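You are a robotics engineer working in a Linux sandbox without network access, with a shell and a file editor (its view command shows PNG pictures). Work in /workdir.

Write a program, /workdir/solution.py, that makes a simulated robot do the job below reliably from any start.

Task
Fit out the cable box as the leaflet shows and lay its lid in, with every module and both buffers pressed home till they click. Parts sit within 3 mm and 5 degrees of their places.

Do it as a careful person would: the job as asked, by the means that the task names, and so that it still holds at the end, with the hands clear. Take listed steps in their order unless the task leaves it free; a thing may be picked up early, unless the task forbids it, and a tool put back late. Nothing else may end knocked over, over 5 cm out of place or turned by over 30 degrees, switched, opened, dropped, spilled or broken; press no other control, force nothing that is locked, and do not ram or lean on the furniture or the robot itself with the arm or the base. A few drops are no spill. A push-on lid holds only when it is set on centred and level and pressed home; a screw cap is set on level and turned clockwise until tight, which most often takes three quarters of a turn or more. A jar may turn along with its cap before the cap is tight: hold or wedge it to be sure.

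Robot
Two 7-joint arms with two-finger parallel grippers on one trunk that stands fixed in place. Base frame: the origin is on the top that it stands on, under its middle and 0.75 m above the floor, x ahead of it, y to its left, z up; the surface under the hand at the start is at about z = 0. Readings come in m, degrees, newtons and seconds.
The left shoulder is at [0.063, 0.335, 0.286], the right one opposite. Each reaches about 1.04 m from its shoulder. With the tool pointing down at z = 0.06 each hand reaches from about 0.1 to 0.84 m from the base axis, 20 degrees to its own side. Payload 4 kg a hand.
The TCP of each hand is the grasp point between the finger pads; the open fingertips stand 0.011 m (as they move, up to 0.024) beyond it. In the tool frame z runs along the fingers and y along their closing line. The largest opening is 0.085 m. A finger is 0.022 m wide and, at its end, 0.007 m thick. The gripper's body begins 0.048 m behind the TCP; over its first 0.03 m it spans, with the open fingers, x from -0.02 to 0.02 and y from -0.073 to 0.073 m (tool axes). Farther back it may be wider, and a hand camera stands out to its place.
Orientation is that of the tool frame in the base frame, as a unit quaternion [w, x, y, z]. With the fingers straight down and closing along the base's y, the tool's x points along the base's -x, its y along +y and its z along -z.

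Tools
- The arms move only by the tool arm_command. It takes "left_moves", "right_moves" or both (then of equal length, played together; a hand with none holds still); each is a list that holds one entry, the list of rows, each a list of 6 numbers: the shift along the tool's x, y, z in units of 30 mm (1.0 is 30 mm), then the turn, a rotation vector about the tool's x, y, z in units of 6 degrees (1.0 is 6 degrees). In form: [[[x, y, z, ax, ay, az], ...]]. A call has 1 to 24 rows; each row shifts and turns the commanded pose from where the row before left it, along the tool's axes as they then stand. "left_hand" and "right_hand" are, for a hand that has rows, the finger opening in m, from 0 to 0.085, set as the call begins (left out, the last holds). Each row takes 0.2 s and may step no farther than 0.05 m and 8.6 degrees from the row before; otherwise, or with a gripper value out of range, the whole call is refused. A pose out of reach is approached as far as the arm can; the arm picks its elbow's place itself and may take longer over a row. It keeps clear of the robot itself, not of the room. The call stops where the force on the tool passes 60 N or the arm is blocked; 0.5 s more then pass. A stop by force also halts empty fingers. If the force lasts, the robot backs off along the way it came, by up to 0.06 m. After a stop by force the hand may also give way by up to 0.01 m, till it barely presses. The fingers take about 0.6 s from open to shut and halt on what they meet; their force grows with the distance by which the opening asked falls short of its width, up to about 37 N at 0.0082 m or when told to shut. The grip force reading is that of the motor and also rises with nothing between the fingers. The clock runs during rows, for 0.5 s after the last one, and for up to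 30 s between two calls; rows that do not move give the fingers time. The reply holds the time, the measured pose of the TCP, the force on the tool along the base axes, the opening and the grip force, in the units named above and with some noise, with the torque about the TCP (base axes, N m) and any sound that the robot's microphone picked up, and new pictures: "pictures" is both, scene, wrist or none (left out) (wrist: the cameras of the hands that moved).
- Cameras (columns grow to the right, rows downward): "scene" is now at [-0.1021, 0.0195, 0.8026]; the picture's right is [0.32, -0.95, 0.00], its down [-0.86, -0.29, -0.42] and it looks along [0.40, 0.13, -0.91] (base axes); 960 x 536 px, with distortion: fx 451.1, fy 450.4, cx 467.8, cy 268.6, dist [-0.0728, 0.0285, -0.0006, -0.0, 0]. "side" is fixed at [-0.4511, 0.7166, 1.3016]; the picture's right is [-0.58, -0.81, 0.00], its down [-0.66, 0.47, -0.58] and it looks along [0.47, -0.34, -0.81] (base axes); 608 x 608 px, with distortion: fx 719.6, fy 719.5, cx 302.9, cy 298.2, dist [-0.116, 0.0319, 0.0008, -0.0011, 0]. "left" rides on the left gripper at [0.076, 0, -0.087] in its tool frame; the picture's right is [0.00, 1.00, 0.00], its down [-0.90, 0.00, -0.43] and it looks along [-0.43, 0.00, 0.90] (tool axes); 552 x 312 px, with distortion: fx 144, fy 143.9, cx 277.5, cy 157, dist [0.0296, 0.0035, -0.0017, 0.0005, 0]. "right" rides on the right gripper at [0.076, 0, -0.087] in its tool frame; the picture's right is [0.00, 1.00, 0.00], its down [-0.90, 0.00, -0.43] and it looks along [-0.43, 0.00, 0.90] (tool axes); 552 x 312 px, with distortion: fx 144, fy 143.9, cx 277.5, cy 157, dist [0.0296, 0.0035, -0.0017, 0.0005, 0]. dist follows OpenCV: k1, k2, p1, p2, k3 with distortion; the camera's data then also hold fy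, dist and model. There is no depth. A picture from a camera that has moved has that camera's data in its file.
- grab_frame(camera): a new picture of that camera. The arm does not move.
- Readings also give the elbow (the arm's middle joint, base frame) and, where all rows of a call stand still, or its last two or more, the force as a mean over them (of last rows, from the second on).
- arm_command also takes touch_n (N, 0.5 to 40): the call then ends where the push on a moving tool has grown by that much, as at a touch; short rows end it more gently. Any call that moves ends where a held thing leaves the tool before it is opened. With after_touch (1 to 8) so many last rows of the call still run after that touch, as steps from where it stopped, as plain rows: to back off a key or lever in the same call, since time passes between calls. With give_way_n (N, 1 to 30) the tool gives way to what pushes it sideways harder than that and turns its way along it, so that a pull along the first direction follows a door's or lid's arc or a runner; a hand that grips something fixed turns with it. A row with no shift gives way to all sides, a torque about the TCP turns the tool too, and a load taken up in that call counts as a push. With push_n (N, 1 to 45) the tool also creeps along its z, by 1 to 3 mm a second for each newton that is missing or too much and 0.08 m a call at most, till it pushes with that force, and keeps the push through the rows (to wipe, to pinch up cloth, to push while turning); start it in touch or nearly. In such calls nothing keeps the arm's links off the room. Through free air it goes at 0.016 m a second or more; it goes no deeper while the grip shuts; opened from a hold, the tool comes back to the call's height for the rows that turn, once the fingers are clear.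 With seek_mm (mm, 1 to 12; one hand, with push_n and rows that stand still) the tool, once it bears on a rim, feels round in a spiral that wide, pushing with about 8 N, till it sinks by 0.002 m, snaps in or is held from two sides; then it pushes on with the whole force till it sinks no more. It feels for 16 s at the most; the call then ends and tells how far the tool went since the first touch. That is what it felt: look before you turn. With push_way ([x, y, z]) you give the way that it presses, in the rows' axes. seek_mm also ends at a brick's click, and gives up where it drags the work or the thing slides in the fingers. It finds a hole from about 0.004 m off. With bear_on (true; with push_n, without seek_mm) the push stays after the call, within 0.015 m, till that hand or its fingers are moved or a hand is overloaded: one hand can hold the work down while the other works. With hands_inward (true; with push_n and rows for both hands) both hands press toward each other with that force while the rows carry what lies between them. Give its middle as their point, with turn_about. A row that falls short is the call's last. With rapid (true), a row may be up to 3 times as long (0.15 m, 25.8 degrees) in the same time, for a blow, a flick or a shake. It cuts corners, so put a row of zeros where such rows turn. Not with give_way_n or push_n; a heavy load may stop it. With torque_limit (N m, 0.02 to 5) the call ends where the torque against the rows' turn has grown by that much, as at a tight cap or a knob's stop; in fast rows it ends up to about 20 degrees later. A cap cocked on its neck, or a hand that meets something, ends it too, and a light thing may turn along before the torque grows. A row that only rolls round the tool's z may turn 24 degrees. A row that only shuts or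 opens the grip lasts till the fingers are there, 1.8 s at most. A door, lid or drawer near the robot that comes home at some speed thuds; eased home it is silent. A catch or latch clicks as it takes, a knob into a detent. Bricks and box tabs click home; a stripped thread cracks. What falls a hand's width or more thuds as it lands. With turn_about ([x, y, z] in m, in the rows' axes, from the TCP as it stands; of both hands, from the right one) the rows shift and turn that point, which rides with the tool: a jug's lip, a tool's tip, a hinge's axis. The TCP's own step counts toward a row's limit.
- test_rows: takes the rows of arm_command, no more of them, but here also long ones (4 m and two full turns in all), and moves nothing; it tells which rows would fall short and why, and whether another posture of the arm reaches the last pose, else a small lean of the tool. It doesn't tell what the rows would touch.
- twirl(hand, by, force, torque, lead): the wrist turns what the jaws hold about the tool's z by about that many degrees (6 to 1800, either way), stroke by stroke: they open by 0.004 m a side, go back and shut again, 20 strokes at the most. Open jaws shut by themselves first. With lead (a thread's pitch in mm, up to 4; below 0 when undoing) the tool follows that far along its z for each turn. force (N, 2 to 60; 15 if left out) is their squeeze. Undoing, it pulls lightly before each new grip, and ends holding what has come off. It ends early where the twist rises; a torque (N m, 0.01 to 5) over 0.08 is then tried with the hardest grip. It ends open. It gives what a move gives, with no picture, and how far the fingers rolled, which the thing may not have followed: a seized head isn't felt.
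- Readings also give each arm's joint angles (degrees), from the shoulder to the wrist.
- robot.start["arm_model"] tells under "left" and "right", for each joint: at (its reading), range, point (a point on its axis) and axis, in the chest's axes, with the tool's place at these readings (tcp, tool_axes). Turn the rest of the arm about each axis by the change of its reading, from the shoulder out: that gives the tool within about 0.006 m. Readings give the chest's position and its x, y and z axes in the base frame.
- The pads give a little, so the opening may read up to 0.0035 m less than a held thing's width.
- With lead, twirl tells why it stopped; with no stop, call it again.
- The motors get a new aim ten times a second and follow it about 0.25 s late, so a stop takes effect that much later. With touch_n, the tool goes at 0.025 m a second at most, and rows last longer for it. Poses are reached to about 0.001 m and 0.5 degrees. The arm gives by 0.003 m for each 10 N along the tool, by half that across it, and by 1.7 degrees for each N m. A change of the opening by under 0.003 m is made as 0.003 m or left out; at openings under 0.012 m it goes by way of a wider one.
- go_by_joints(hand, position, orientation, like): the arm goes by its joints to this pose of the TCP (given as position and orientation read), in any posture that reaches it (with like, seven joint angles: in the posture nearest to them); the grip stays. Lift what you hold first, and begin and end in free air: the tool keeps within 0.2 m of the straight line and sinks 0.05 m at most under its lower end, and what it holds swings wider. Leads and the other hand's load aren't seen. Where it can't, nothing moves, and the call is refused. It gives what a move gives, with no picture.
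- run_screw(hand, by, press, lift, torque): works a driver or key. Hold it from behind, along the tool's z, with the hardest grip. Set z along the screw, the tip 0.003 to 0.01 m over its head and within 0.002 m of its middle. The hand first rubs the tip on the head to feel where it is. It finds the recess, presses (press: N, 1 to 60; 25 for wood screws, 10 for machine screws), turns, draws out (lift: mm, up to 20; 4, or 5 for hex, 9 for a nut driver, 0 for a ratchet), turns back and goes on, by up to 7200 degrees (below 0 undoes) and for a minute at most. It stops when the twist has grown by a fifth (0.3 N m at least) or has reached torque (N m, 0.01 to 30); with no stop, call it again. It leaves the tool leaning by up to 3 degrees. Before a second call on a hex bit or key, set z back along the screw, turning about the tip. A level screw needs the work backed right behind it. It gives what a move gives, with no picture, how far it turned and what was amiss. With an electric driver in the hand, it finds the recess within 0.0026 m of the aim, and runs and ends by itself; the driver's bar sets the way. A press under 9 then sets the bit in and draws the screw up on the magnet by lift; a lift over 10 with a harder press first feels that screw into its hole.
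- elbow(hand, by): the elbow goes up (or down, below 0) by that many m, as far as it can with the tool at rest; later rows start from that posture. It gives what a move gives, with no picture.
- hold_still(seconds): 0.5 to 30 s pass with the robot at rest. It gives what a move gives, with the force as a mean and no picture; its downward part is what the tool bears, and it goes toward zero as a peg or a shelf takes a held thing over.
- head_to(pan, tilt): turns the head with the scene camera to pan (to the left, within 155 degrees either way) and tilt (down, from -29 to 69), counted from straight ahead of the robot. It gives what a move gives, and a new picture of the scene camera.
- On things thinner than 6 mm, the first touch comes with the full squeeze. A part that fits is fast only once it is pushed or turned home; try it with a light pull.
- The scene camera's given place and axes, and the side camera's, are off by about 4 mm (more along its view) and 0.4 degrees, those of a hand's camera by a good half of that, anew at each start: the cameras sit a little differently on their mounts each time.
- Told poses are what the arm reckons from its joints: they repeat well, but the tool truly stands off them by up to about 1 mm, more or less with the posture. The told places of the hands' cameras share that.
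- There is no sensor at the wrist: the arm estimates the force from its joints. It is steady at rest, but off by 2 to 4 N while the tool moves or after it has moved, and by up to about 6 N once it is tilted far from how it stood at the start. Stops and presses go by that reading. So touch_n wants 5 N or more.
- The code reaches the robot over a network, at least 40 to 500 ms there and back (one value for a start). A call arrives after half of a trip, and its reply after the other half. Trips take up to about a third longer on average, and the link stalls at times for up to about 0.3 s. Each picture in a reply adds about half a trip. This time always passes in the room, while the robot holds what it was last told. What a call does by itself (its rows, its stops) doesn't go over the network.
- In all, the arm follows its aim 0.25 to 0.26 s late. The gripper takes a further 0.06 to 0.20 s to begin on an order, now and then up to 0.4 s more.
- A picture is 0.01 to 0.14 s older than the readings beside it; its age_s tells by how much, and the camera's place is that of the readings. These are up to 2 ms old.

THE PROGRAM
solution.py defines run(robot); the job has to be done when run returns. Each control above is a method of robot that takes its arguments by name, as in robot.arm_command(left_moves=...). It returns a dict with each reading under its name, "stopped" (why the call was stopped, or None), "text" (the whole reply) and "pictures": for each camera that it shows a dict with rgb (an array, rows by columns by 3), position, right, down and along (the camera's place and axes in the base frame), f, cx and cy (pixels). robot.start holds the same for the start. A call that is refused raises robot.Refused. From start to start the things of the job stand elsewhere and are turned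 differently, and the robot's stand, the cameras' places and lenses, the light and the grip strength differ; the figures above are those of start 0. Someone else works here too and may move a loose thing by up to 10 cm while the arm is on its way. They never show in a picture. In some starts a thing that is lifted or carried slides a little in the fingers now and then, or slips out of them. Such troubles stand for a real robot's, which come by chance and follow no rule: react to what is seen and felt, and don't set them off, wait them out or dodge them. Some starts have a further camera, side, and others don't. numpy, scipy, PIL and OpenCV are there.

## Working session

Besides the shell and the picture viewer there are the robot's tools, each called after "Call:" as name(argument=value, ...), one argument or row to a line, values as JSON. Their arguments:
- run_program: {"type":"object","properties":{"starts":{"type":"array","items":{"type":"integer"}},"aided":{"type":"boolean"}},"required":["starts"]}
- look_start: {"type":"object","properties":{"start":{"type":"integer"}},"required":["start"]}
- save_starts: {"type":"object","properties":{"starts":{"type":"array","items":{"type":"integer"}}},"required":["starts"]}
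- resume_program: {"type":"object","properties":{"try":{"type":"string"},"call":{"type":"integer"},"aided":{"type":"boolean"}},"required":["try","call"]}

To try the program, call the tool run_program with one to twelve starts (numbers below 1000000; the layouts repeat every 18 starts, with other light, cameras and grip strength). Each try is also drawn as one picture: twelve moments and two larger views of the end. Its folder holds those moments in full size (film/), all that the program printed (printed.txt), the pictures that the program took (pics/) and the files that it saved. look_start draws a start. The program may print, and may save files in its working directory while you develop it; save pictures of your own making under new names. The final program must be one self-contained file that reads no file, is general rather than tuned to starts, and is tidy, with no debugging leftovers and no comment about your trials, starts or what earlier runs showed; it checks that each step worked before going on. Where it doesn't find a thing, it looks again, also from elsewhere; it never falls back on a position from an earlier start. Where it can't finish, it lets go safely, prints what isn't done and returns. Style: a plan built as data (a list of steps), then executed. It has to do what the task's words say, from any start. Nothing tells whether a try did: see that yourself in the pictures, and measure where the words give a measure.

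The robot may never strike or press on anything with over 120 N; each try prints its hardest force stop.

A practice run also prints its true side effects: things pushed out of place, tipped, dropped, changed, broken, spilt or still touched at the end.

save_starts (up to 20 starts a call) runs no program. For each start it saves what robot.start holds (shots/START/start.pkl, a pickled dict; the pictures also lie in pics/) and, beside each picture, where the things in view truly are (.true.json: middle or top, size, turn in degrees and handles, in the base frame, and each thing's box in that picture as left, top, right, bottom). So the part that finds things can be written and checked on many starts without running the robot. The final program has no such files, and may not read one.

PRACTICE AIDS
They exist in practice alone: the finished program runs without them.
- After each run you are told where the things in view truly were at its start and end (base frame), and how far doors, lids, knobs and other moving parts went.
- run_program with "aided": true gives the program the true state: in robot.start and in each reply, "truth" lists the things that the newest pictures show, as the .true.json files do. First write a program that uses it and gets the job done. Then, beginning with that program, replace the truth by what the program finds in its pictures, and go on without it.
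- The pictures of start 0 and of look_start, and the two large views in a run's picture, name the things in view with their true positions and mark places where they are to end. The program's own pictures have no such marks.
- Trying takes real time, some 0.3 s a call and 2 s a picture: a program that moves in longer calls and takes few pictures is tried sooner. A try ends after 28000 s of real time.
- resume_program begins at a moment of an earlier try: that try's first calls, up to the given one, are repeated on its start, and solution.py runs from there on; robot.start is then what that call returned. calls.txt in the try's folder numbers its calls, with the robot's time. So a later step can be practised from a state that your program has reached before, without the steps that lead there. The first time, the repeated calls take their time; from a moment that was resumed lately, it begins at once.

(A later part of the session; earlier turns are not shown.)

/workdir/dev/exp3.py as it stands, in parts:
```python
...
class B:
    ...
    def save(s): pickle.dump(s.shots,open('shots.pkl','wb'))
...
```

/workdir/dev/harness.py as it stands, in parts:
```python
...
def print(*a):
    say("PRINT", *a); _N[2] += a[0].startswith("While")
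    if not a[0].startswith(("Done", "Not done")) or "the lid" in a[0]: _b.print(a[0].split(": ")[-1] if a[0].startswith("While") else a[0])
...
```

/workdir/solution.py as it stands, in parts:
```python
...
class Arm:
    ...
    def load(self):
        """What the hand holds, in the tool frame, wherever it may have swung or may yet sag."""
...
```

View /workdir/dev/ends063.png

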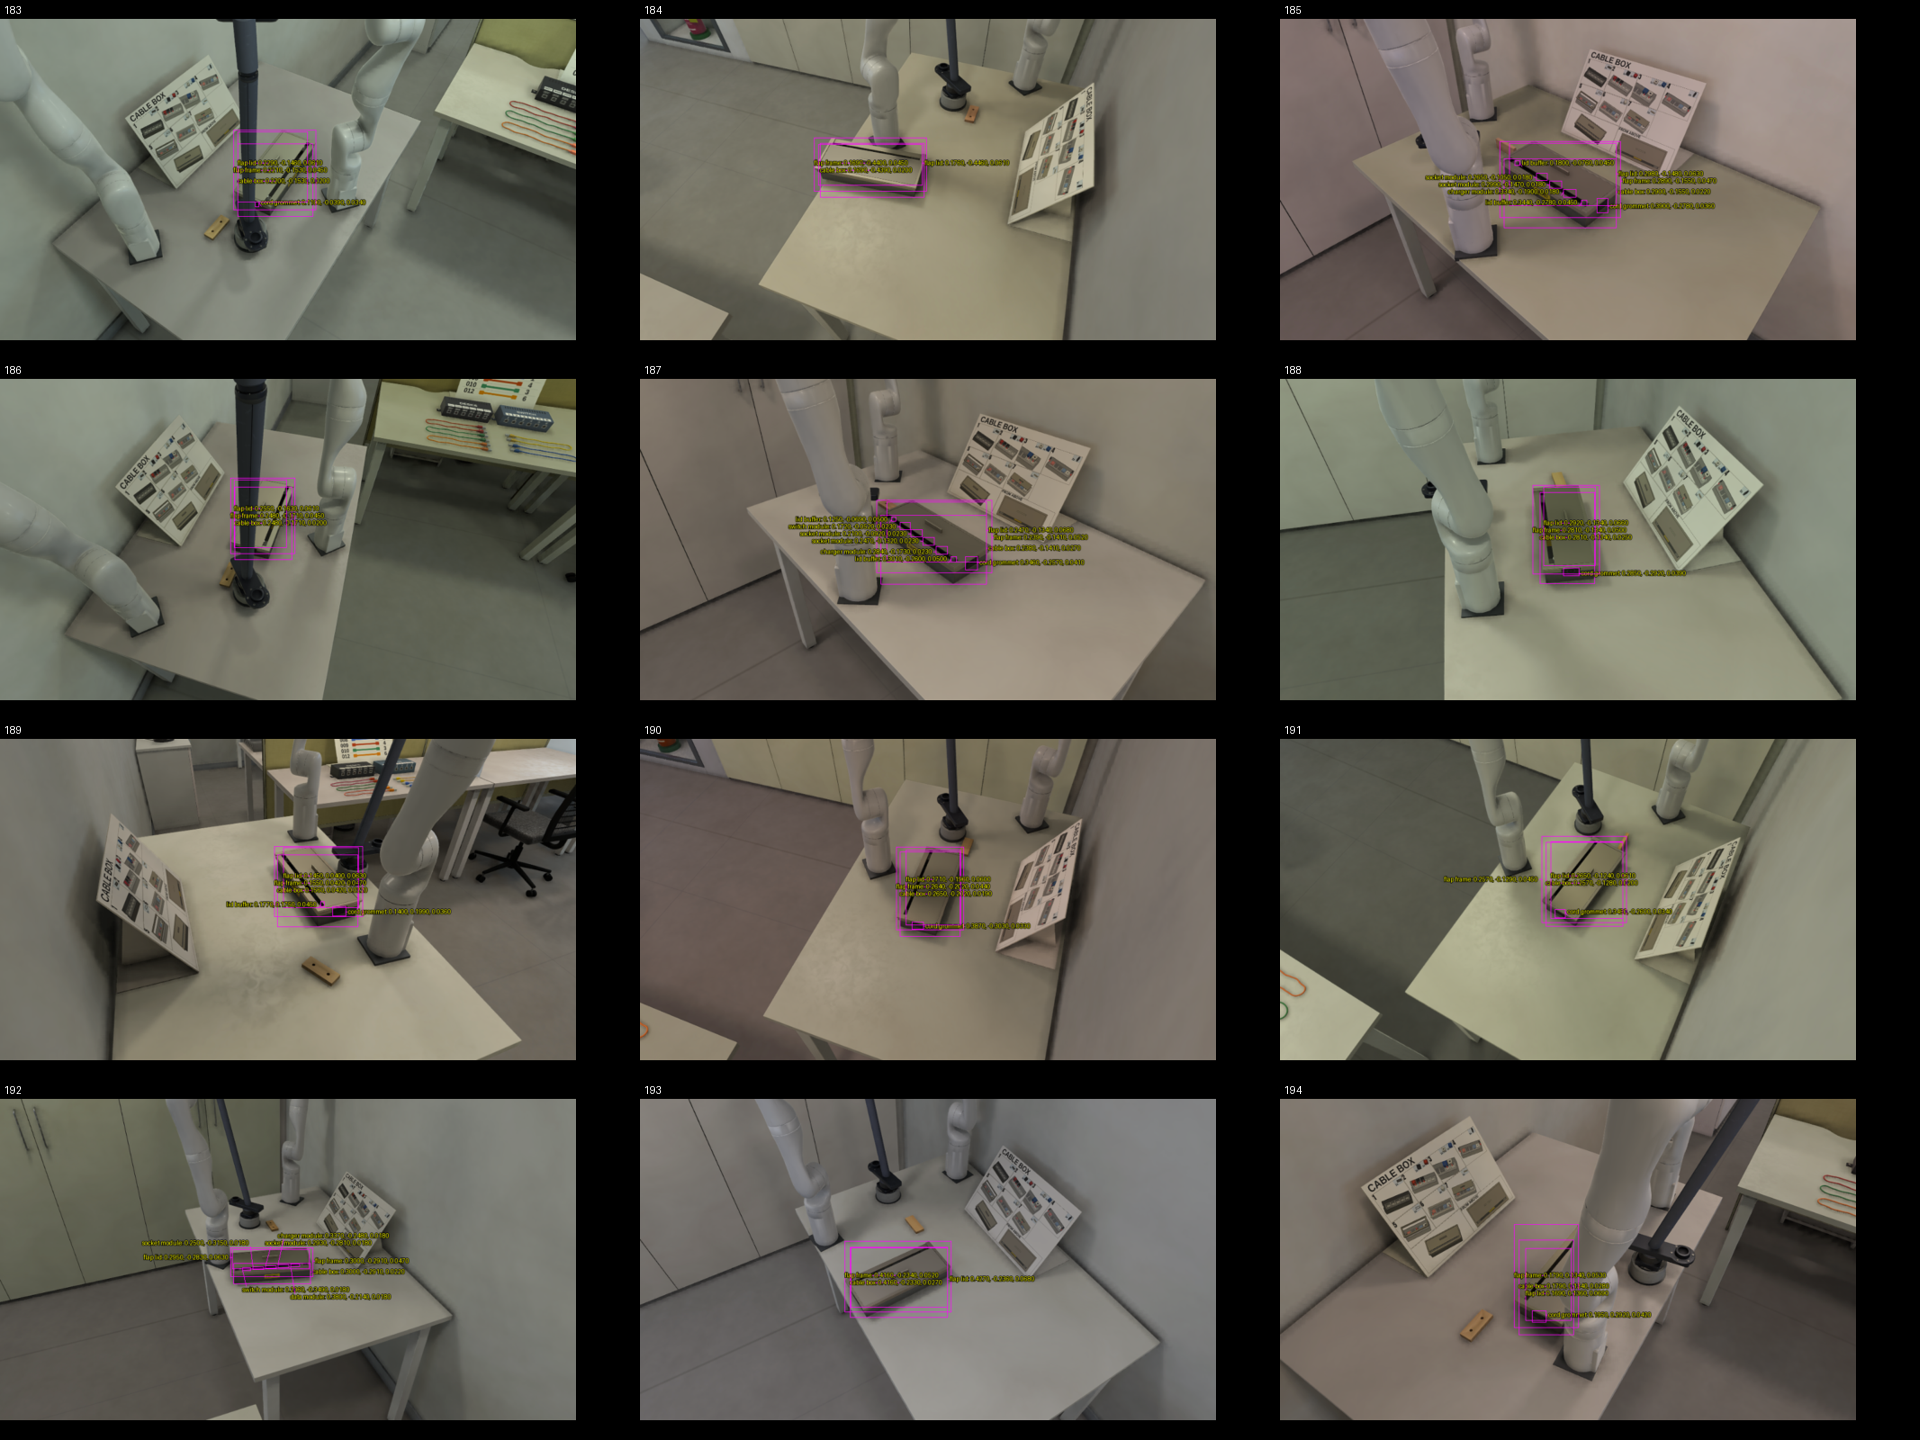

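```bash
cd /workdir && python - <<'E'
import numpy as np
T={
183:((.22,-.153,.02,-46),[('g',.11,-.039,.034,-46),('f',.221,-.153,.045,-46),('l',.229,-.146,.061,-46)]),
184:((.169,-.439,.02,-134),[('f',.169,-.44,.045,-134),('l',.176,-.446,.061,-134),('b',.053,-.508,.043,0)]),
185:((.29,-.155,.022,-51),[('g',.19,-.032,.036,129),('g',.39,-.278,.036,-51),('f',.289,-.155,.047,-51),('l',.298,-.148,.063,-51),('so',.299,-.147,.018,129),('so',.265,-.105,.018,-51),('ch',.334,-.19,.018,129),('b',.18,-.076,.045,0),('b',.344,-.278,.045,0)]),
186:((.248,-.171,.02,-43),[('g',.364,-.279,.034,138),('f',.248,-.171,.045,-43),('l',.255,-.163,.061,-43)]),
187:((.238,-.141,.027,-47),[('g',.346,-.257,.041,-47),('f',.239,-.141,.052,-47),('l',.247,-.134,.068,-47),('sw',.172,-.052,.023,133),('so',.21,-.092,.023,-47),('so',.247,-.132,.023,-48),('ch',.284,-.173,.023,-47),('da',.322,-.213,.023,-47),('b',.125,-.069,.05,0),('b',.301,-.26,.05,0)]),
188:((.281,-.134,.025,-89),[('g',.277,.024,.039,-89),('g',.285,-.292,.039,-89),('f',.281,-.134,.05,-89),('l',.292,-.134,.066,91),('sw',.29,-.024,.021,91),('so',.293,-.134,.021,91),('b',.249,-.265,.048,0)]),
189:((.156,.042,.022,96),[('g',.14,.199,.036,-84),('f',.155,.042,.047,96),('l',.145,.04,.063,-84),('so',.144,.041,.018,96),('ch',.138,.095,.017,-84),('da',.133,.15,.017,-84),('b',.177,.175,.045,0)]),
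190:((.265,-.202,.019,-39),[('g',.142,-.102,.033,-39),('g',.387,-.303,.033,-39),('f',.264,-.202,.044,-39),('l',.271,-.196,.06,-39),('b',.343,-.312,.042,0),('b',.142,-.147,.042,0)]),
191:((.257,-.128,.02,-56),[('g',.345,-.26,.034,-56),('f',.257,-.129,.045,-56),('l',.265,-.124,.061,-56),('sw',.205,-.03,.016,124),('so',.236,-.076,.016,123),('so',.267,-.122,.016,123),('ch',.297,-.167,.016,-56),('da',.328,-.213,.016,-56),('b',.155,-.041,.043,0),('b',.3,-.256,.043,0)]),
192:((.3,-.291,.022,38),[('g',.427,-.194,.036,-142),('g',.175,-.387,.036,-142),('f',.3,-.291,.047,38),('l',.295,-.283,.063,38),('sw',.206,-.349,.018,38),('so',.293,-.281,.018,-142),('so',.25,-.315,.018,-142),('ch',.337,-.248,.018,38),('da',.38,-.214,.018,37),('b',.425,-.239,.045,0),('b',.219,-.398,.045,0)]),
193:((.416,-.233,.027,-95),[('g',.402,-.392,.041,85),('f',.416,-.234,.052,-95),('l',.427,-.236,.068,-95),('b',.37,-.36,.05,0)]),
194:((.179,.134,.028,84),[('g',.195,.292,.042,84),('g',.163,-.024,.042,-96),('f',.179,.134,.053,84),('l',.169,.136,.069,84),('sw',.155,.026,.023,-96),('b',.227,.26,.051,0),('b',.2,.001,.051,0)]),
}
P={'g':[(-158.5,0,14),(158.5,0,14)],'f':[(0,0,25)],'l':[(0,10,41)],'b':[(-130,-35,23),(130,-35,23)],'sw':[(-110,12,-4)],'so':[(-55,12,-4),(0,12,-4)],'ch':[(55,12,-4)],'da':[(110,12,-4)]}
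for n,(b,parts) in T.items():
    a=np.radians(b[3]);R=np.array([[np.cos(a),np.sin(a),0],[-np.sin(a),np.cos(a),0],[0,0,1]])
    out=[]
    for k,x,y,z,t in parts:
        p=R@(np.array([x,y,z])-b[:3])*1000
        e=min(np.linalg.norm(p-q) for q in P[k]); d=0 if k=='b' else (t-b[3]+90)%180-90
        out.append(f'{k} {e:.1f}/{d}')
    print(n,' '.join(out))
E
grep -n "click\|snap" solution.py | cut -c1-150; ls runs/063_start184/film; sed -n 1,140p runs/063_start184/calls.txt | awk '{printf "%s:%s:%s ", $1,$2,$4}' | cut -c1-3000
```

```text
183 g 0.1/0 f 1.0/0 l 1.8/0
184 f 1.0/0 l 0.2/0 b 0.6/0
185 g 0.3/0 g 0.3/0 f 1.0/0 l 0.7/0 so 0.6/0 so 0.4/0 ch 0.2/0 b 1.0/0 b 0.6/0
186 g 0.1/1 f 0.0/0 l 0.7/0
187 g 0.1/0 f 1.0/0 l 1.7/0 sw 0.4/0 so 0.9/0 so 0.8/-1 ch 0.3/0 da 0.3/0 b 1.5/0 b 0.1/0
188 g 1.3/0 g 1.3/0 f 0.0/0 l 1.0/0 sw 1.1/0 so 0.2/0 b 0.8/0
189 g 0.8/0 f 1.0/0 l 1.4/0 so 0.3/0 ch 1.1/0 da 1.1/0 b 0.2/0
190 g 0.3/0 g 1.7/0 f 1.0/0 l 1.8/0 b 1.4/0 b 0.4/0
191 g 0.9/0 f 1.0/0 l 1.6/0 sw 0.4/0 so 0.4/-1 so 0.7/-1 ch 0.7/0 da 0.7/0 b 1.2/0 b 0.9/0
192 g 2.2/0 g 1.6/0 f 0.0/0 l 1.2/0 sw 0.3/0 so 0.7/0 so 0.8/0 ch 1.1/0 da 0.7/-1 b 1.1/0 b 0.6/0
193 g 1.1/0 f 1.0/0 l 2.4/0 b 0.6/0
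194 g 0.7/0 g 0.7/0 f 0.0/0 l 1.0/0 sw 1.2/0 b 0.5/0 b 0.2/0
1089:        self.robot, self.bench, self.reading, self.clicks = robot, bench, robot.start, 0
1102:        self.clicks += ("snap" in sounds or "click" in sounds) - ("pop" in sounds)
1238:        """Press down harder and harder till a click is heard, then ease off. A part tilts and jams under the edge of
1243:        clicks, start, slack, ways = self.body.clicks, self.read("position"), self.read("ft_force"), []
1252:            if self.body.clicks > clicks:
2179:    A part that `clicks` is given a `push` of so many newtons at most; one that is to lie `flush` is afterwards felt
2186:    clicks: bool = False
2254:        """Look at the part and do what it needs next, till it has clicked or, if it has no catch, till it is seen or
2257:        clicks, presses, felt, seated, progress = self.body.clicks, 0, np.inf, False, -1
2265:                down = not step.clicks and -3 * MM < felt < (1.1 if step.flush else 2.3) * MM and presses >= by_touch
2269:                elif entered and askew < 20 and presses < (4 if step.clicks else 2):
2278:            if seated or (step.clicks and self.body.clicks > clicks):
2484:        clicks = self.body.clicks
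2489:            if step.clicks and height() < min(step.catch + leeway, step.entry - MM):
2490:                self.press_home(arm, clicks)
2491:            if self.body.clicks > clicks or height() < (0.7 if leeway or step.clicks else 0.4) * step.catch:
2496:    def press_home(self, arm, clicks):
2497:        """Press harder and harder till more than so many clicks have been heard."""
2500:            if self.body.clicks > clicks:
2551:# A module drops far as it snaps home, and is then struck much harder than it was pushed.
2552:MODULE_FIT = dict(entry=16 * MM, catch=13 * MM, clicks=True, push=41)
2555:BUFFER_FIT = dict(entry=5.7 * MM, catch=3.5 * MM, clicks=True, push=50, ledge=5.5 * MM)
2559:    Step("click the switch into bay 1", SWITCH, shift(-0.110, 0.012, 0.008), **MODULE_FIT),
2560:    Step("click a socket into bay 2", SOCKET, shift(-0.055, 0.012, 0.008), **MODULE_FIT),
2561:    Step("click a socket into bay 3", SOCKET, shift(0.0, 0.012, 0.008), **MODULE_FIT),
2562:    Step("click the charger into bay 4", CHARGER, shift(0.055, 0.012, 0.008), **MODULE_FIT),
2563:    Step("click the data module into bay 5", DATA, shift(0.110, 0.012, 0.008), **MODULE_FIT),
2567:    Step("click a buffer into the left hole", BUFFER, shift(-0.130, -0.035, 0.043), **BUFFER_FIT),
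2568:    Step("click a buffer into the right hole", BUFFER, shift(0.130, -0.035, 0.043), **BUFFER_FIT),
00_0s.png
01_50s.png
02_101s.png
03_275s.png
04_415s.png
05_678s.png
06_966s.png
07_1199s.png
08_1373s.png
09_1700s.png
10_2032s.png
11_2280s.png
1:3.9:go_by_joints 2:6.9:go_by_joints 3:9.5:go_by_joints 4:12.1:go_by_joints 5:12.4:grab_frame 6:12.8:grab_frame 7:17.2:go_by_joints 8:21.1:go_by_joints 9:22.1:arm_command 10:27.6:go_by_joints 11:28.6:arm_command 12:31.5:go_by_joints 13:34.2:go_by_joints 14:35.2:arm_command 15:38.2:go_by_joints 16:41.1:go_by_joints 17:43.9:go_by_joints 18:49.6:go_by_joints 19:55.3:go_by_joints 20:56.4:arm_command 21:63.2:go_by_joints 22:64.3:arm_command 23:67.2:go_by_joints 24:68.2:arm_command 25:70.9:go_by_joints 26:72.0:arm_command 27:75.9:go_by_joints 28:77.0:arm_command 29:78.6:go_by_joints 30:82.0:go_by_joints 31:83.0:arm_command 32:86.7:go_by_joints 33:87.7:arm_command 34:90.3:go_by_joints 35:91.3:arm_command 36:95.0:go_by_joints 37:101.0:go_by_joints 38:102.9:go_by_joints 39:103.8:arm_command 40:123.2:arm_command 41:129.2:go_by_joints 42:129.4:test_rows 43:133.1:arm_command 44:137.6:arm_command 45:139.0:arm_command 46:141.0:arm_command 47:142.9:arm_command 48:174.4:go_by_joints 49:178.5:go_by_joints 50:180.7:go_by_joints 51:182.8:go_by_joints 52:183.8:arm_command 53:195.4:go_by_joints 54:196.4:arm_command 55:228.5:go_by_joints 56:235.1:go_by_joints 57:237.1:go_by_joints 58:238.1:arm_command 59:245.3:go_by_joints 60:246.3:arm_command 61:258.4:go_by_joints 62:263.0:go_by_joints 63:267.5:go_by_joints 64:268.9:go_by_joints 65:270.0:arm_command 66:274.9:go_by_joints 67:275.9:arm_command 68:278.1:arm_command 69:284.4:go_by_joints 70:284.7:test_rows 71:285.7:arm_command 72:286.9:arm_command 73:290.1:arm_command 74:291.6:arm_command 75:293.6:arm_command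 76:294.9:arm_command 77:296.2:arm_command 78:298.1:arm_command 79:303.1:go_by_joints 80:303.4:test_rows 81:304.4:arm_command 82:305.7:arm_command 83:308.0:go_by_joints 84:309.0:arm_command 85:311.2:go_by_joints 86:314.5:go_by_joints 87:315.5:arm_command 88:321.3:go_by_joints 89:324.1:go_by_joints 90:325.1:arm_command 91:327.8:go_by_joints 92:337.3:go_by_joints 93:338.3:arm_command 94:342.0:go_by_joints 95:343.0:arm_command 96:353.2:go_by_joints 97:354.2:arm_command 98:354.6:grab_frame 99:355.1:grab_frame 100:362.9:go_by_joints 101:363.9:arm_command 102:366.9:go_by_joints 103:367.9:arm_command 104:372.9:go_by_joints 105:373.9:arm_command 106:377.6:go_by_joints 107:381.0:go_by_joints 108:384.3:go_by_joints 109:387.4:go_by_joints 110:389.8:go_by_joints 111:390.8:arm_command 112:393.6:go_by_joints 113:394.6:arm_command 114:398.8:go_by_joints 115:399.8:arm_command 116:403.4:go_by_joints 117:404.4:arm_command 118:408.2:go_by_joints 119:409.2:arm_command 120:413.3:go_by_joints 121:414.3:arm_command 122:414.8:grab_frame 123:415.3:grab_frame 124:421.3:go_by_joints 125:422.3:arm_command 126:428.2:go_by_joints 127:429.3:arm_command 128:458.2:arm_command 129:463.8:go_by_joints 130:464.1:test_rows 131:465.1:arm_command 132:466.3:arm_command 133:469.7:arm_command 134:470.9:arm_command 135:472.5:arm_command 136:473.8:arm_command 137:475.2:arm_command 138:476.8:arm_command 139:486.4:go_by_joints 140:489.5:go_by_joints 
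```

View /workdir/runs/063_start184/film.png

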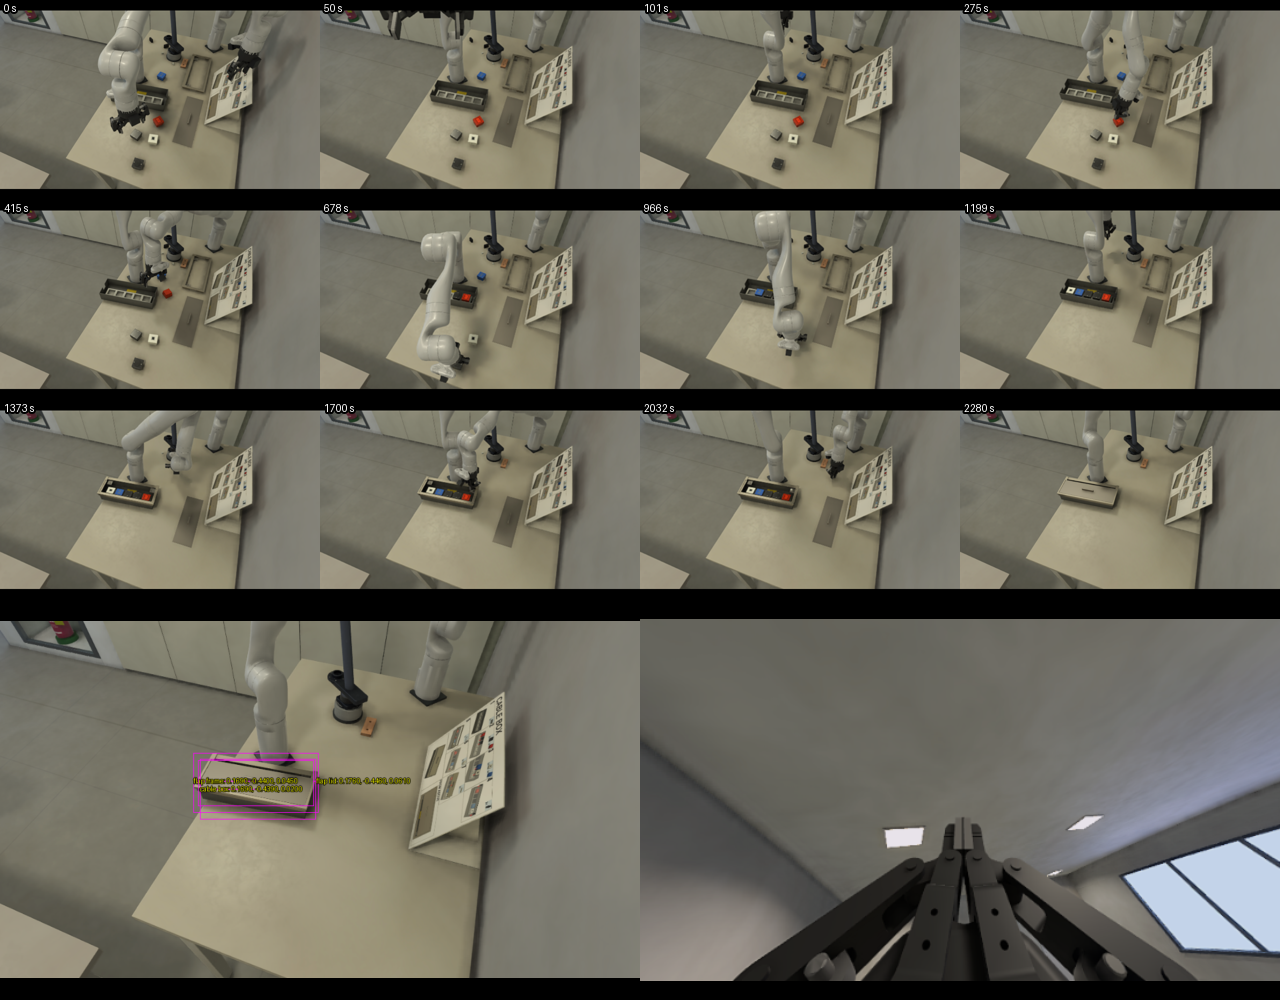

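```bash
cd /workdir && grep -n "def .*box\|def .*drag\|def .*nudge\|def .*shove" solution.py; awk '/def (shift|move|drag|free)_box/,/^$/' solution.py | cut -c1-130 | head -60; sed -n 2195,2290p solution.py | cut -c1-130; sed -n 2548,2586p solution.py; ls runs/063_start184/pics | head -70 | tr '\n' ' '
```

```text
375:def box_shape():
618:def nudged(place, pivot, change):
1761:    def assume_box(self, guess):
1856:    def watch_box(self, views):
2081:def nudges(thing, way):
2143:def box_shift(body, steps, origin):
2228:    def drag_box(self, way, place):
2322:    def nudge(self, part):
    def drag_box(self, way, place):
        with self.coming_by(way) as arm:
            self.grip(arm, way, self.box)
            try:
                arm.glide(raised(arm.tool, 3 * MM))
                for _ in range(2):
                    goal = way.poses(place)[-1]
                    arm.glide(raised(goal, arm.tool[2, 3] - goal[2, 3]), 3 * MM, touch_n=40)
                arm.glide(raised(arm.tool, -3 * MM))
            finally:
                arm.release(way.opening)
                self.bench.move(self.box, pose((*self.box.place[:2, 3], place[2, 3]), place[:3, :3]))

    def __init__(self, body):
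        self.body, self.bench, self.scout = body, body.bench, Scout(body)
        self.box, self.approved, self.nudging = self.bench.the(BOX), pose(), False

    def prepare(self):
        self.scout.take_stock()
        self.scout.complete_stock(self.table_height())

    def table_height(self):
        """Feel the table's height at a free spot."""
        for spot in free_spots(self.body, Thing(BUFFER))[:5]:
            with suppress(Trouble), self.fingertips_over(Thing(BUFFER, pose(spot))) as arm:
                return self.feel_table(arm)
        raise Trouble("the table's height could not be felt")

    def seat(self, step):
        return self.box.place @ step.seat

    def make_room(self, steps):
        """Shift the open box a little if the hands cannot get at all these steps' seats where it stands."""
        origin = self.box.place
        if self.bench.host is not self.box or apart(origin, self.approved) < 2.5 * MM:
            return
        for _ in range(3):
            take, place = box_shift(self.body, steps, origin)
            if take:
                with trying("shift the box"):
                    self.drag_box(take, place)
                self.scout.locate(self.box)
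            if not take or apart(self.box.place, place) < 3 * MM:
                break
        self.approved = self.box.place

    def drag_box(self, way, place):
        with self.coming_by(way) as arm:
            self.grip(arm, way, self.box)
            try:
                arm.glide(raised(arm.tool, 3 * MM))
                for _ in range(2):
                    goal = way.poses(place)[-1]
                    arm.glide(raised(goal, arm.tool[2, 3] - goal[2, 3]), 3 * MM, touch_n=40)
                arm.glide(raised(arm.tool, -3 * MM))
            finally:
                arm.release(way.opening)
                self.bench.move(self.box, pose((*self.box.place[:2, 3], place[2, 3]), place[:3, :3]))

    def regroup(self):
        """After trouble, find the box again if it is lost and lay down what a hand still holds. A light grasp gives
        no sure sign of a loss, so a part that is then missing is taken to have dropped where the trouble began."""
        if not self.box.found:
            self.scout.locate(self.bench.host)
        for arm in self.body.arms:
            if part := arm.held:
                last = part.place
                self.let_go(arm)
                if arm.grasp.light and not self.scout.examine(part, part.place, LIKELY):
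                    part.place, part.found = last, False

    def carry_out(self, step):
        """Look at the part and do what it needs next, till it has clicked or, if it has no catch, till it is seen or
        felt in its seat. There a black part hardly shows, nor does a flush one, so these are followed by touch."""
        part = self.bench.loose(step.kind, self.seat(step))
        clicks, presses, felt, seated, progress = self.body.clicks, 0, np.inf, False, -1
        by_touch = step.flush or step.kind.colour == "black"
        for attempt in range(ATTEMPTS):
            with trying(step.words):
                self.regroup()
                if not (by_touch and -3 * MM < felt < step.catch):
                    self.scout.locate(part, doubted=(attempt - progress) % 4 == 0)
                aside, high, askew = misfit(part, self.seat(step))
                down = not step.clicks and -3 * MM < felt < (1.1 if step.flush else 2.3) * MM and presses >= by_touch
                entered = aside < (3 + 2 * step.flush) * MM and abs(high) < step.catch + (2 + 2 * step.flush) * MM
                if down and aside < 5 * MM and abs(high) < 4 * MM and askew < 8:
                    seated = True
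                elif entered and askew < 20 and presses < (4 if step.clicks else 2):
                    presses += 1
                    felt = self.press_on(part, step)
                else:
                    presses, felt = 0, np.inf
                    if self.nudging or attempt == progress + 2:
                        self.scout.check_round(part)
                    felt = self.bring(part, step)
                progress = attempt
            if seated or (step.clicks and self.body.clicks > clicks):
                part.place, part.found, part.fitted = self.seat(step), self.box.found, True
                return
        raise Trouble(f"the {part.kind.name} is not in its seat")

    def press_on(self, part, step):
        """Press a part into its seat with the fingertips. Gives how high over it the part is then felt."""
        host = self.bench.host
        datum = self.press_top(host, host.place) if step.flush else 0
        felt = self.press_top(part, self.seat(step), step.push) - datum
        part.place = raised(self.seat(step), max(felt, 0))
        return felt


THINGS = (BOX, FRAME, LID, SWITCH, CHARGER, HOLDER, SOCKET, SOCKET, GROMMET, GROMMET, DATA, BUFFER, BUFFER)

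# A module drops far as it snaps home, and is then struck much harder than it was pushed.
MODULE_FIT = dict(entry=16 * MM, catch=13 * MM, clicks=True, push=41)
GROMMET_FIT = dict(entry=30 * MM, catch=9 * MM)
FRAME_FIT = dict(entry=15 * MM, catch=6 * MM)
BUFFER_FIT = dict(entry=5.7 * MM, catch=3.5 * MM, clicks=True, push=50, ledge=5.5 * MM)
LID_FIT = dict(entry=4 * MM, catch=3.2 * MM, flush=True)

PLAN = [
    Step("click the switch into bay 1", SWITCH, shift(-0.110, 0.012, 0.008), **MODULE_FIT),
    Step("click a socket into bay 2", SOCKET, shift(-0.055, 0.012, 0.008), **MODULE_FIT),
    Step("click a socket into bay 3", SOCKET, shift(0.0, 0.012, 0.008), **MODULE_FIT),
    Step("click the charger into bay 4", CHARGER, shift(0.055, 0.012, 0.008), **MODULE_FIT),
    Step("click the data module into bay 5", DATA, shift(0.110, 0.012, 0.008), **MODULE_FIT),
    Step("slide a grommet into the left notch", GROMMET, shift(-0.1585, 0.0, 0.028), **GROMMET_FIT),
    Step("slide a grommet into the right notch", GROMMET, shift(0.1585, 0.0, 0.028), **GROMMET_FIT),
    Step("set the frame on the box", FRAME, shift(0.0, 0.0, 0.043), **FRAME_FIT),
    Step("click a buffer into the left hole", BUFFER, shift(-0.130, -0.035, 0.043), **BUFFER_FIT),
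    Step("click a buffer into the right hole", BUFFER, shift(0.130, -0.035, 0.043), **BUFFER_FIT),
    Step("lay the lid into the frame", LID, shift(0.0, 0.010, 0.061), **LID_FIT),
]


def run(robot):
    fitter = Fitter(Body(robot, Bench(THINGS)))
    steps = list(PLAN)
    try:
        fitter.prepare()
        while steps:
            fitter.make_room(steps)
            fitter.carry_out(steps[0])
            print(f"Done: {steps.pop(0).words}.")
    except Exception as reason:  # Whatever has gone wrong, the hands are still to let go safely.
        print(f"Stopped: {reason}.")
        for step in steps:
            print(f"Not done: {step.words}.")
    fitter.withdraw()
000_left.json 000_left.png 000_right.json 000_right.png 000_scene.json 000_scene.png 000_side.json 000_side.png 007_scene.json 007_scene.png 008_side.json 008_side.png 012_left.json 012_left.png 015_left.json 015_left.png 019_left.json 019_left.png 028_right.json 028_right.png 031_right.json 031_right.png 033_right.json 033_right.png 036_right.json 036_right.png 038_right.json 038_right.png 043_right.json 043_right.png 045_right.json 045_right.png 048_right.json 048_right.png 054_right.json 054_right.png 071_right.json 071_right.png 075_right.json 075_right.png 080_right.json 080_right.png 083_right.json 083_right.png 089_right.json 089_right.png 092_right.json 092_right.png 096_right.json 096_right.png 107_right.json 107_right.png 111_right.json 111_right.png 114_right.json 114_right.png 118_right.json 118_right.png 121_right.json 121_right.png 124_right.json 124_right.png 126_right.json 126_right.png 127_scene.json 127_scene.png 128_side.json 128_side.png 130_right.json 130_right.png 
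```

```bash
cd /workdir && cmp solution.py runs/063_start194/solution.py && echo "same as the one run"; grep -n "open(\|pickle\|imread\|imwrite\|truth\|np.load\|time.sleep" solution.py | cut -c1-120; grep -n "^import\|^from" solution.py; grep -n "print(" solution.py | cut -c1-140
```

```text
same as the one run
6:import itertools
7:from collections import defaultdict
8:from contextlib import contextmanager, suppress
9:from dataclasses import dataclass, field, replace
10:from functools import cache, cached_property
12:import cv2
13:import numpy as np
14:from scipy import fft, ndimage
15:from scipy.sparse.csgraph import dijkstra
16:from scipy.spatial import KDTree
17:from scipy.spatial.transform import Rotation
2537:        print(f"While trying to {words}: {trouble}.")
2581:            print(f"Done: {steps.pop(0).words}.")
2583:        print(f"Stopped: {reason}.")
2585:            print(f"Not done: {step.words}.")
```

```bash
cd /workdir && sed -n 2143,2175p solution.py | cut -c1-130; python - <<'E'
import json
from PIL import Image, ImageDraw
names=['036_right','043_right','045_right','048_right','054_right','071_right','075_right','080_right','083_right','089_right','092_right','096_right']
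W=Image.new('RGB',(552*3,312*4))
for k,n in enumerate(names):
    p=f'/workdir/runs/063_start184/pics/{n}'
    j=json.load(open(p+'.json'))
    print(n,{a:j[a] for a in j if a in('t','taken','time','position')})
    im=Image.open(p+'.png').convert('RGB'); ImageDraw.Draw(im).text((4,4),n,fill='yellow')
    W.paste(im,((k%3)*552,(k//3)*312))
W.save('/workdir/dev/box184.png')
E
```

```text
def box_shift(body, steps, origin):
    """How to take the box and where near its origin to shift it, if the hands then get at the seats better."""
    bench, box = body.bench, body.bench.the(BOX)
    start, room = box.place, body.blinds(bench.company(box))

    def ways(place):
        return approaches(body.arms, box, place, box.shape.grasps, 30 * MM, laden=False)

    def round_about(place, among):
        return [step for spoke in spokes(4) for step in awkward(body, steps, place @ pose(spoke * 4 * MM), among)]

    def clear(place):
        passing = np.array(between(start, place, 10 * MM, 6))
        gaps = box.shape.solids.gaps_to(room, passing)
        return bench.bears(carry(place, box.shape.corners)) and gaps[-1] > 12 * MM and gaps.min() > 2 * MM

    worst = round_about(start, steps)
    places = [origin @ pose(spoke * length) @ turn(z=yaw)
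              for yaw in (0, 12, -12, 24, -24) for length in (0.025, 0.04) for spoke in spokes(12) if worst]
    fair = itertools.islice((place for place in places if clear(place) and not awkward(body, steps, place, worst)), 8)
    for count, place in sorted(((len(round_about(place, worst)), place) for place in fair), key=lambda entry: entry[0]):
        cost, take, _ = best_pair(ways(start), ways(place))
        if count < len(worst) and np.isfinite(cost) and not awkward(body, steps, place, steps):
            return take, place
    return None, None


# ---------------------------------------------------------------- handling the parts

ATTEMPTS = 24


@dataclass(eq=False)
036_right {'position': [0.5864, -0.409, 0.2557]}
043_right {'position': [0.3084, 0.2913, 0.2562]}
045_right {'position': [0.1637, 0.046, 0.2561]}
048_right {'position': [-0.0086, 0.2043, 0.2567]}
054_right {'position': [-0.2061, -0.1704, 0.2564]}
071_right {'position': [0.134, 0.0417, 0.1437]}
075_right {'position': [0.171, -0.095, 0.143]}
080_right {'position': [-0.1812, -0.0082, 0.1432]}
083_right {'position': [-0.0896, -0.166, 0.143]}
089_right {'position': [0.4601, -0.4084, 0.1555]}
092_right {'position': [0.4205, -0.2937, 0.1306]}
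096_right {'position': [0.4209, -0.4858, 0.1618]}
```

View /workdir/dev/box184.png

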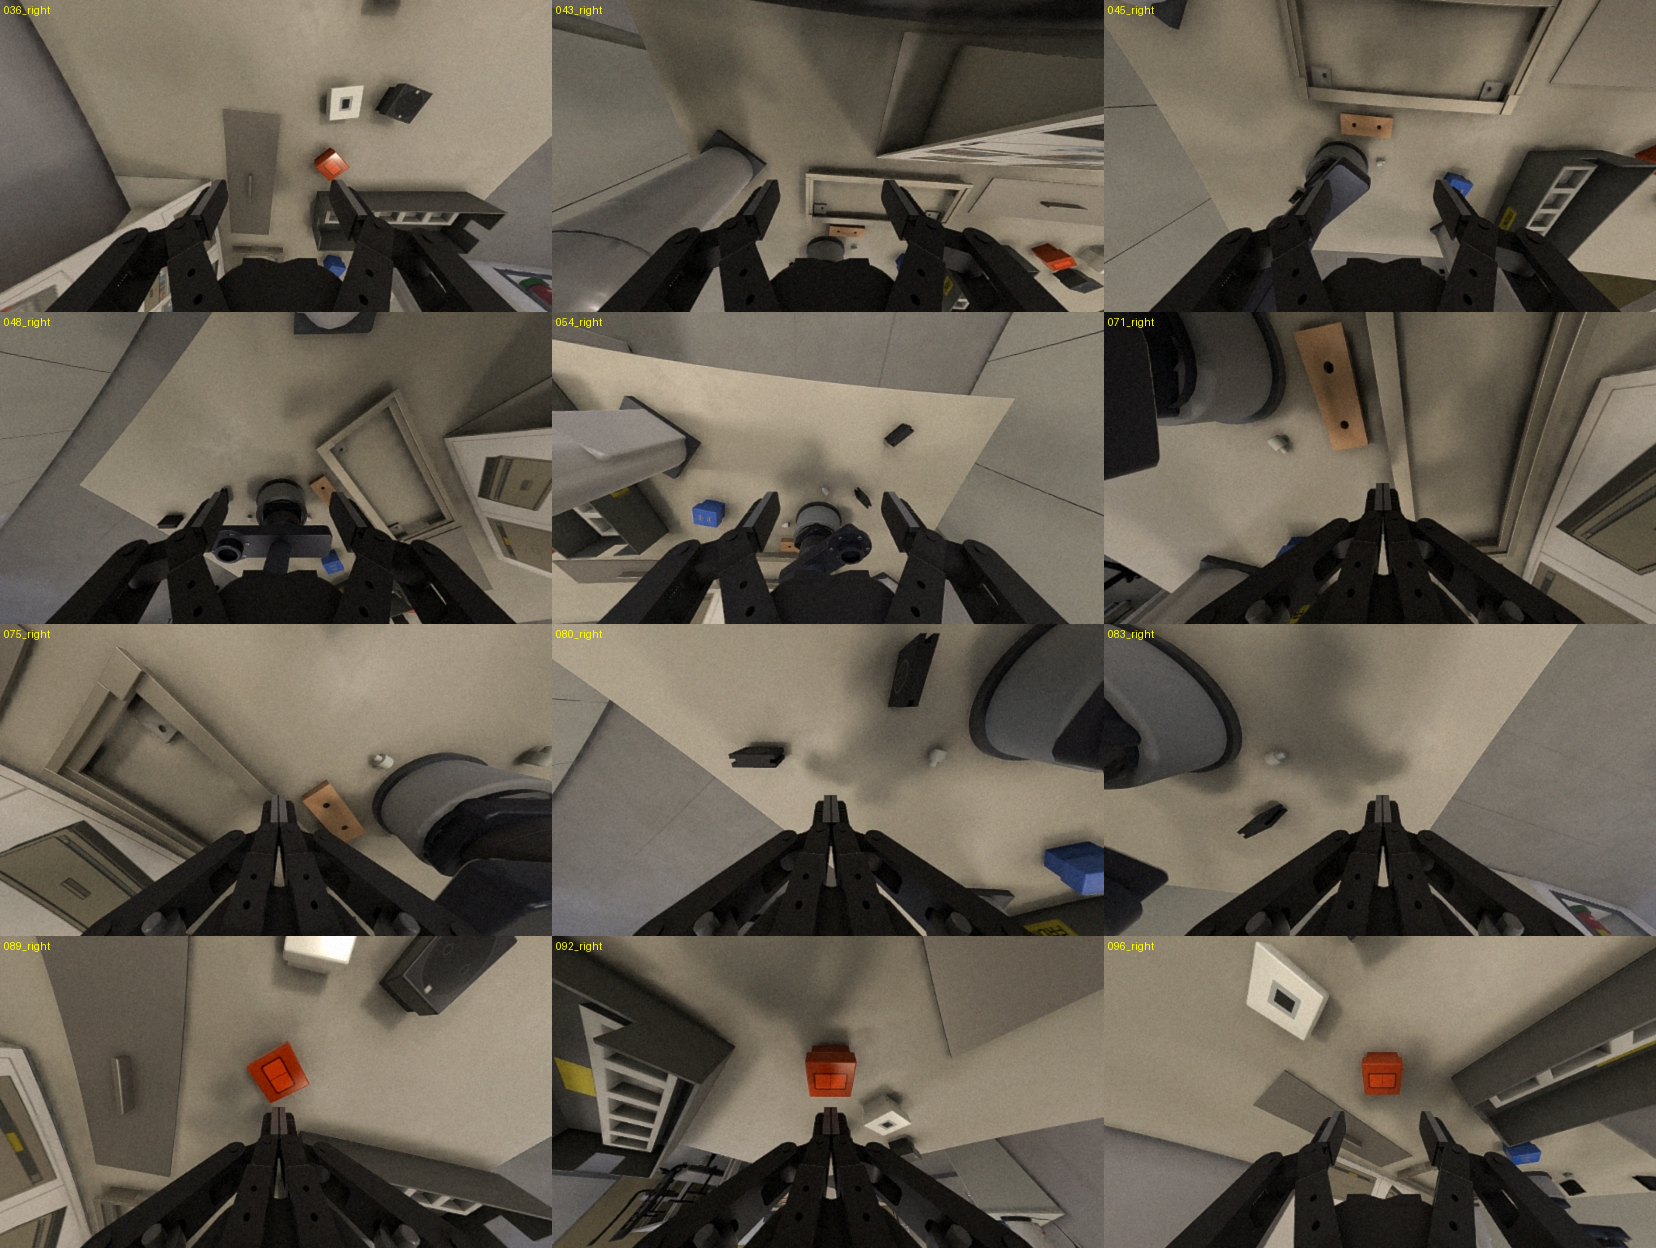

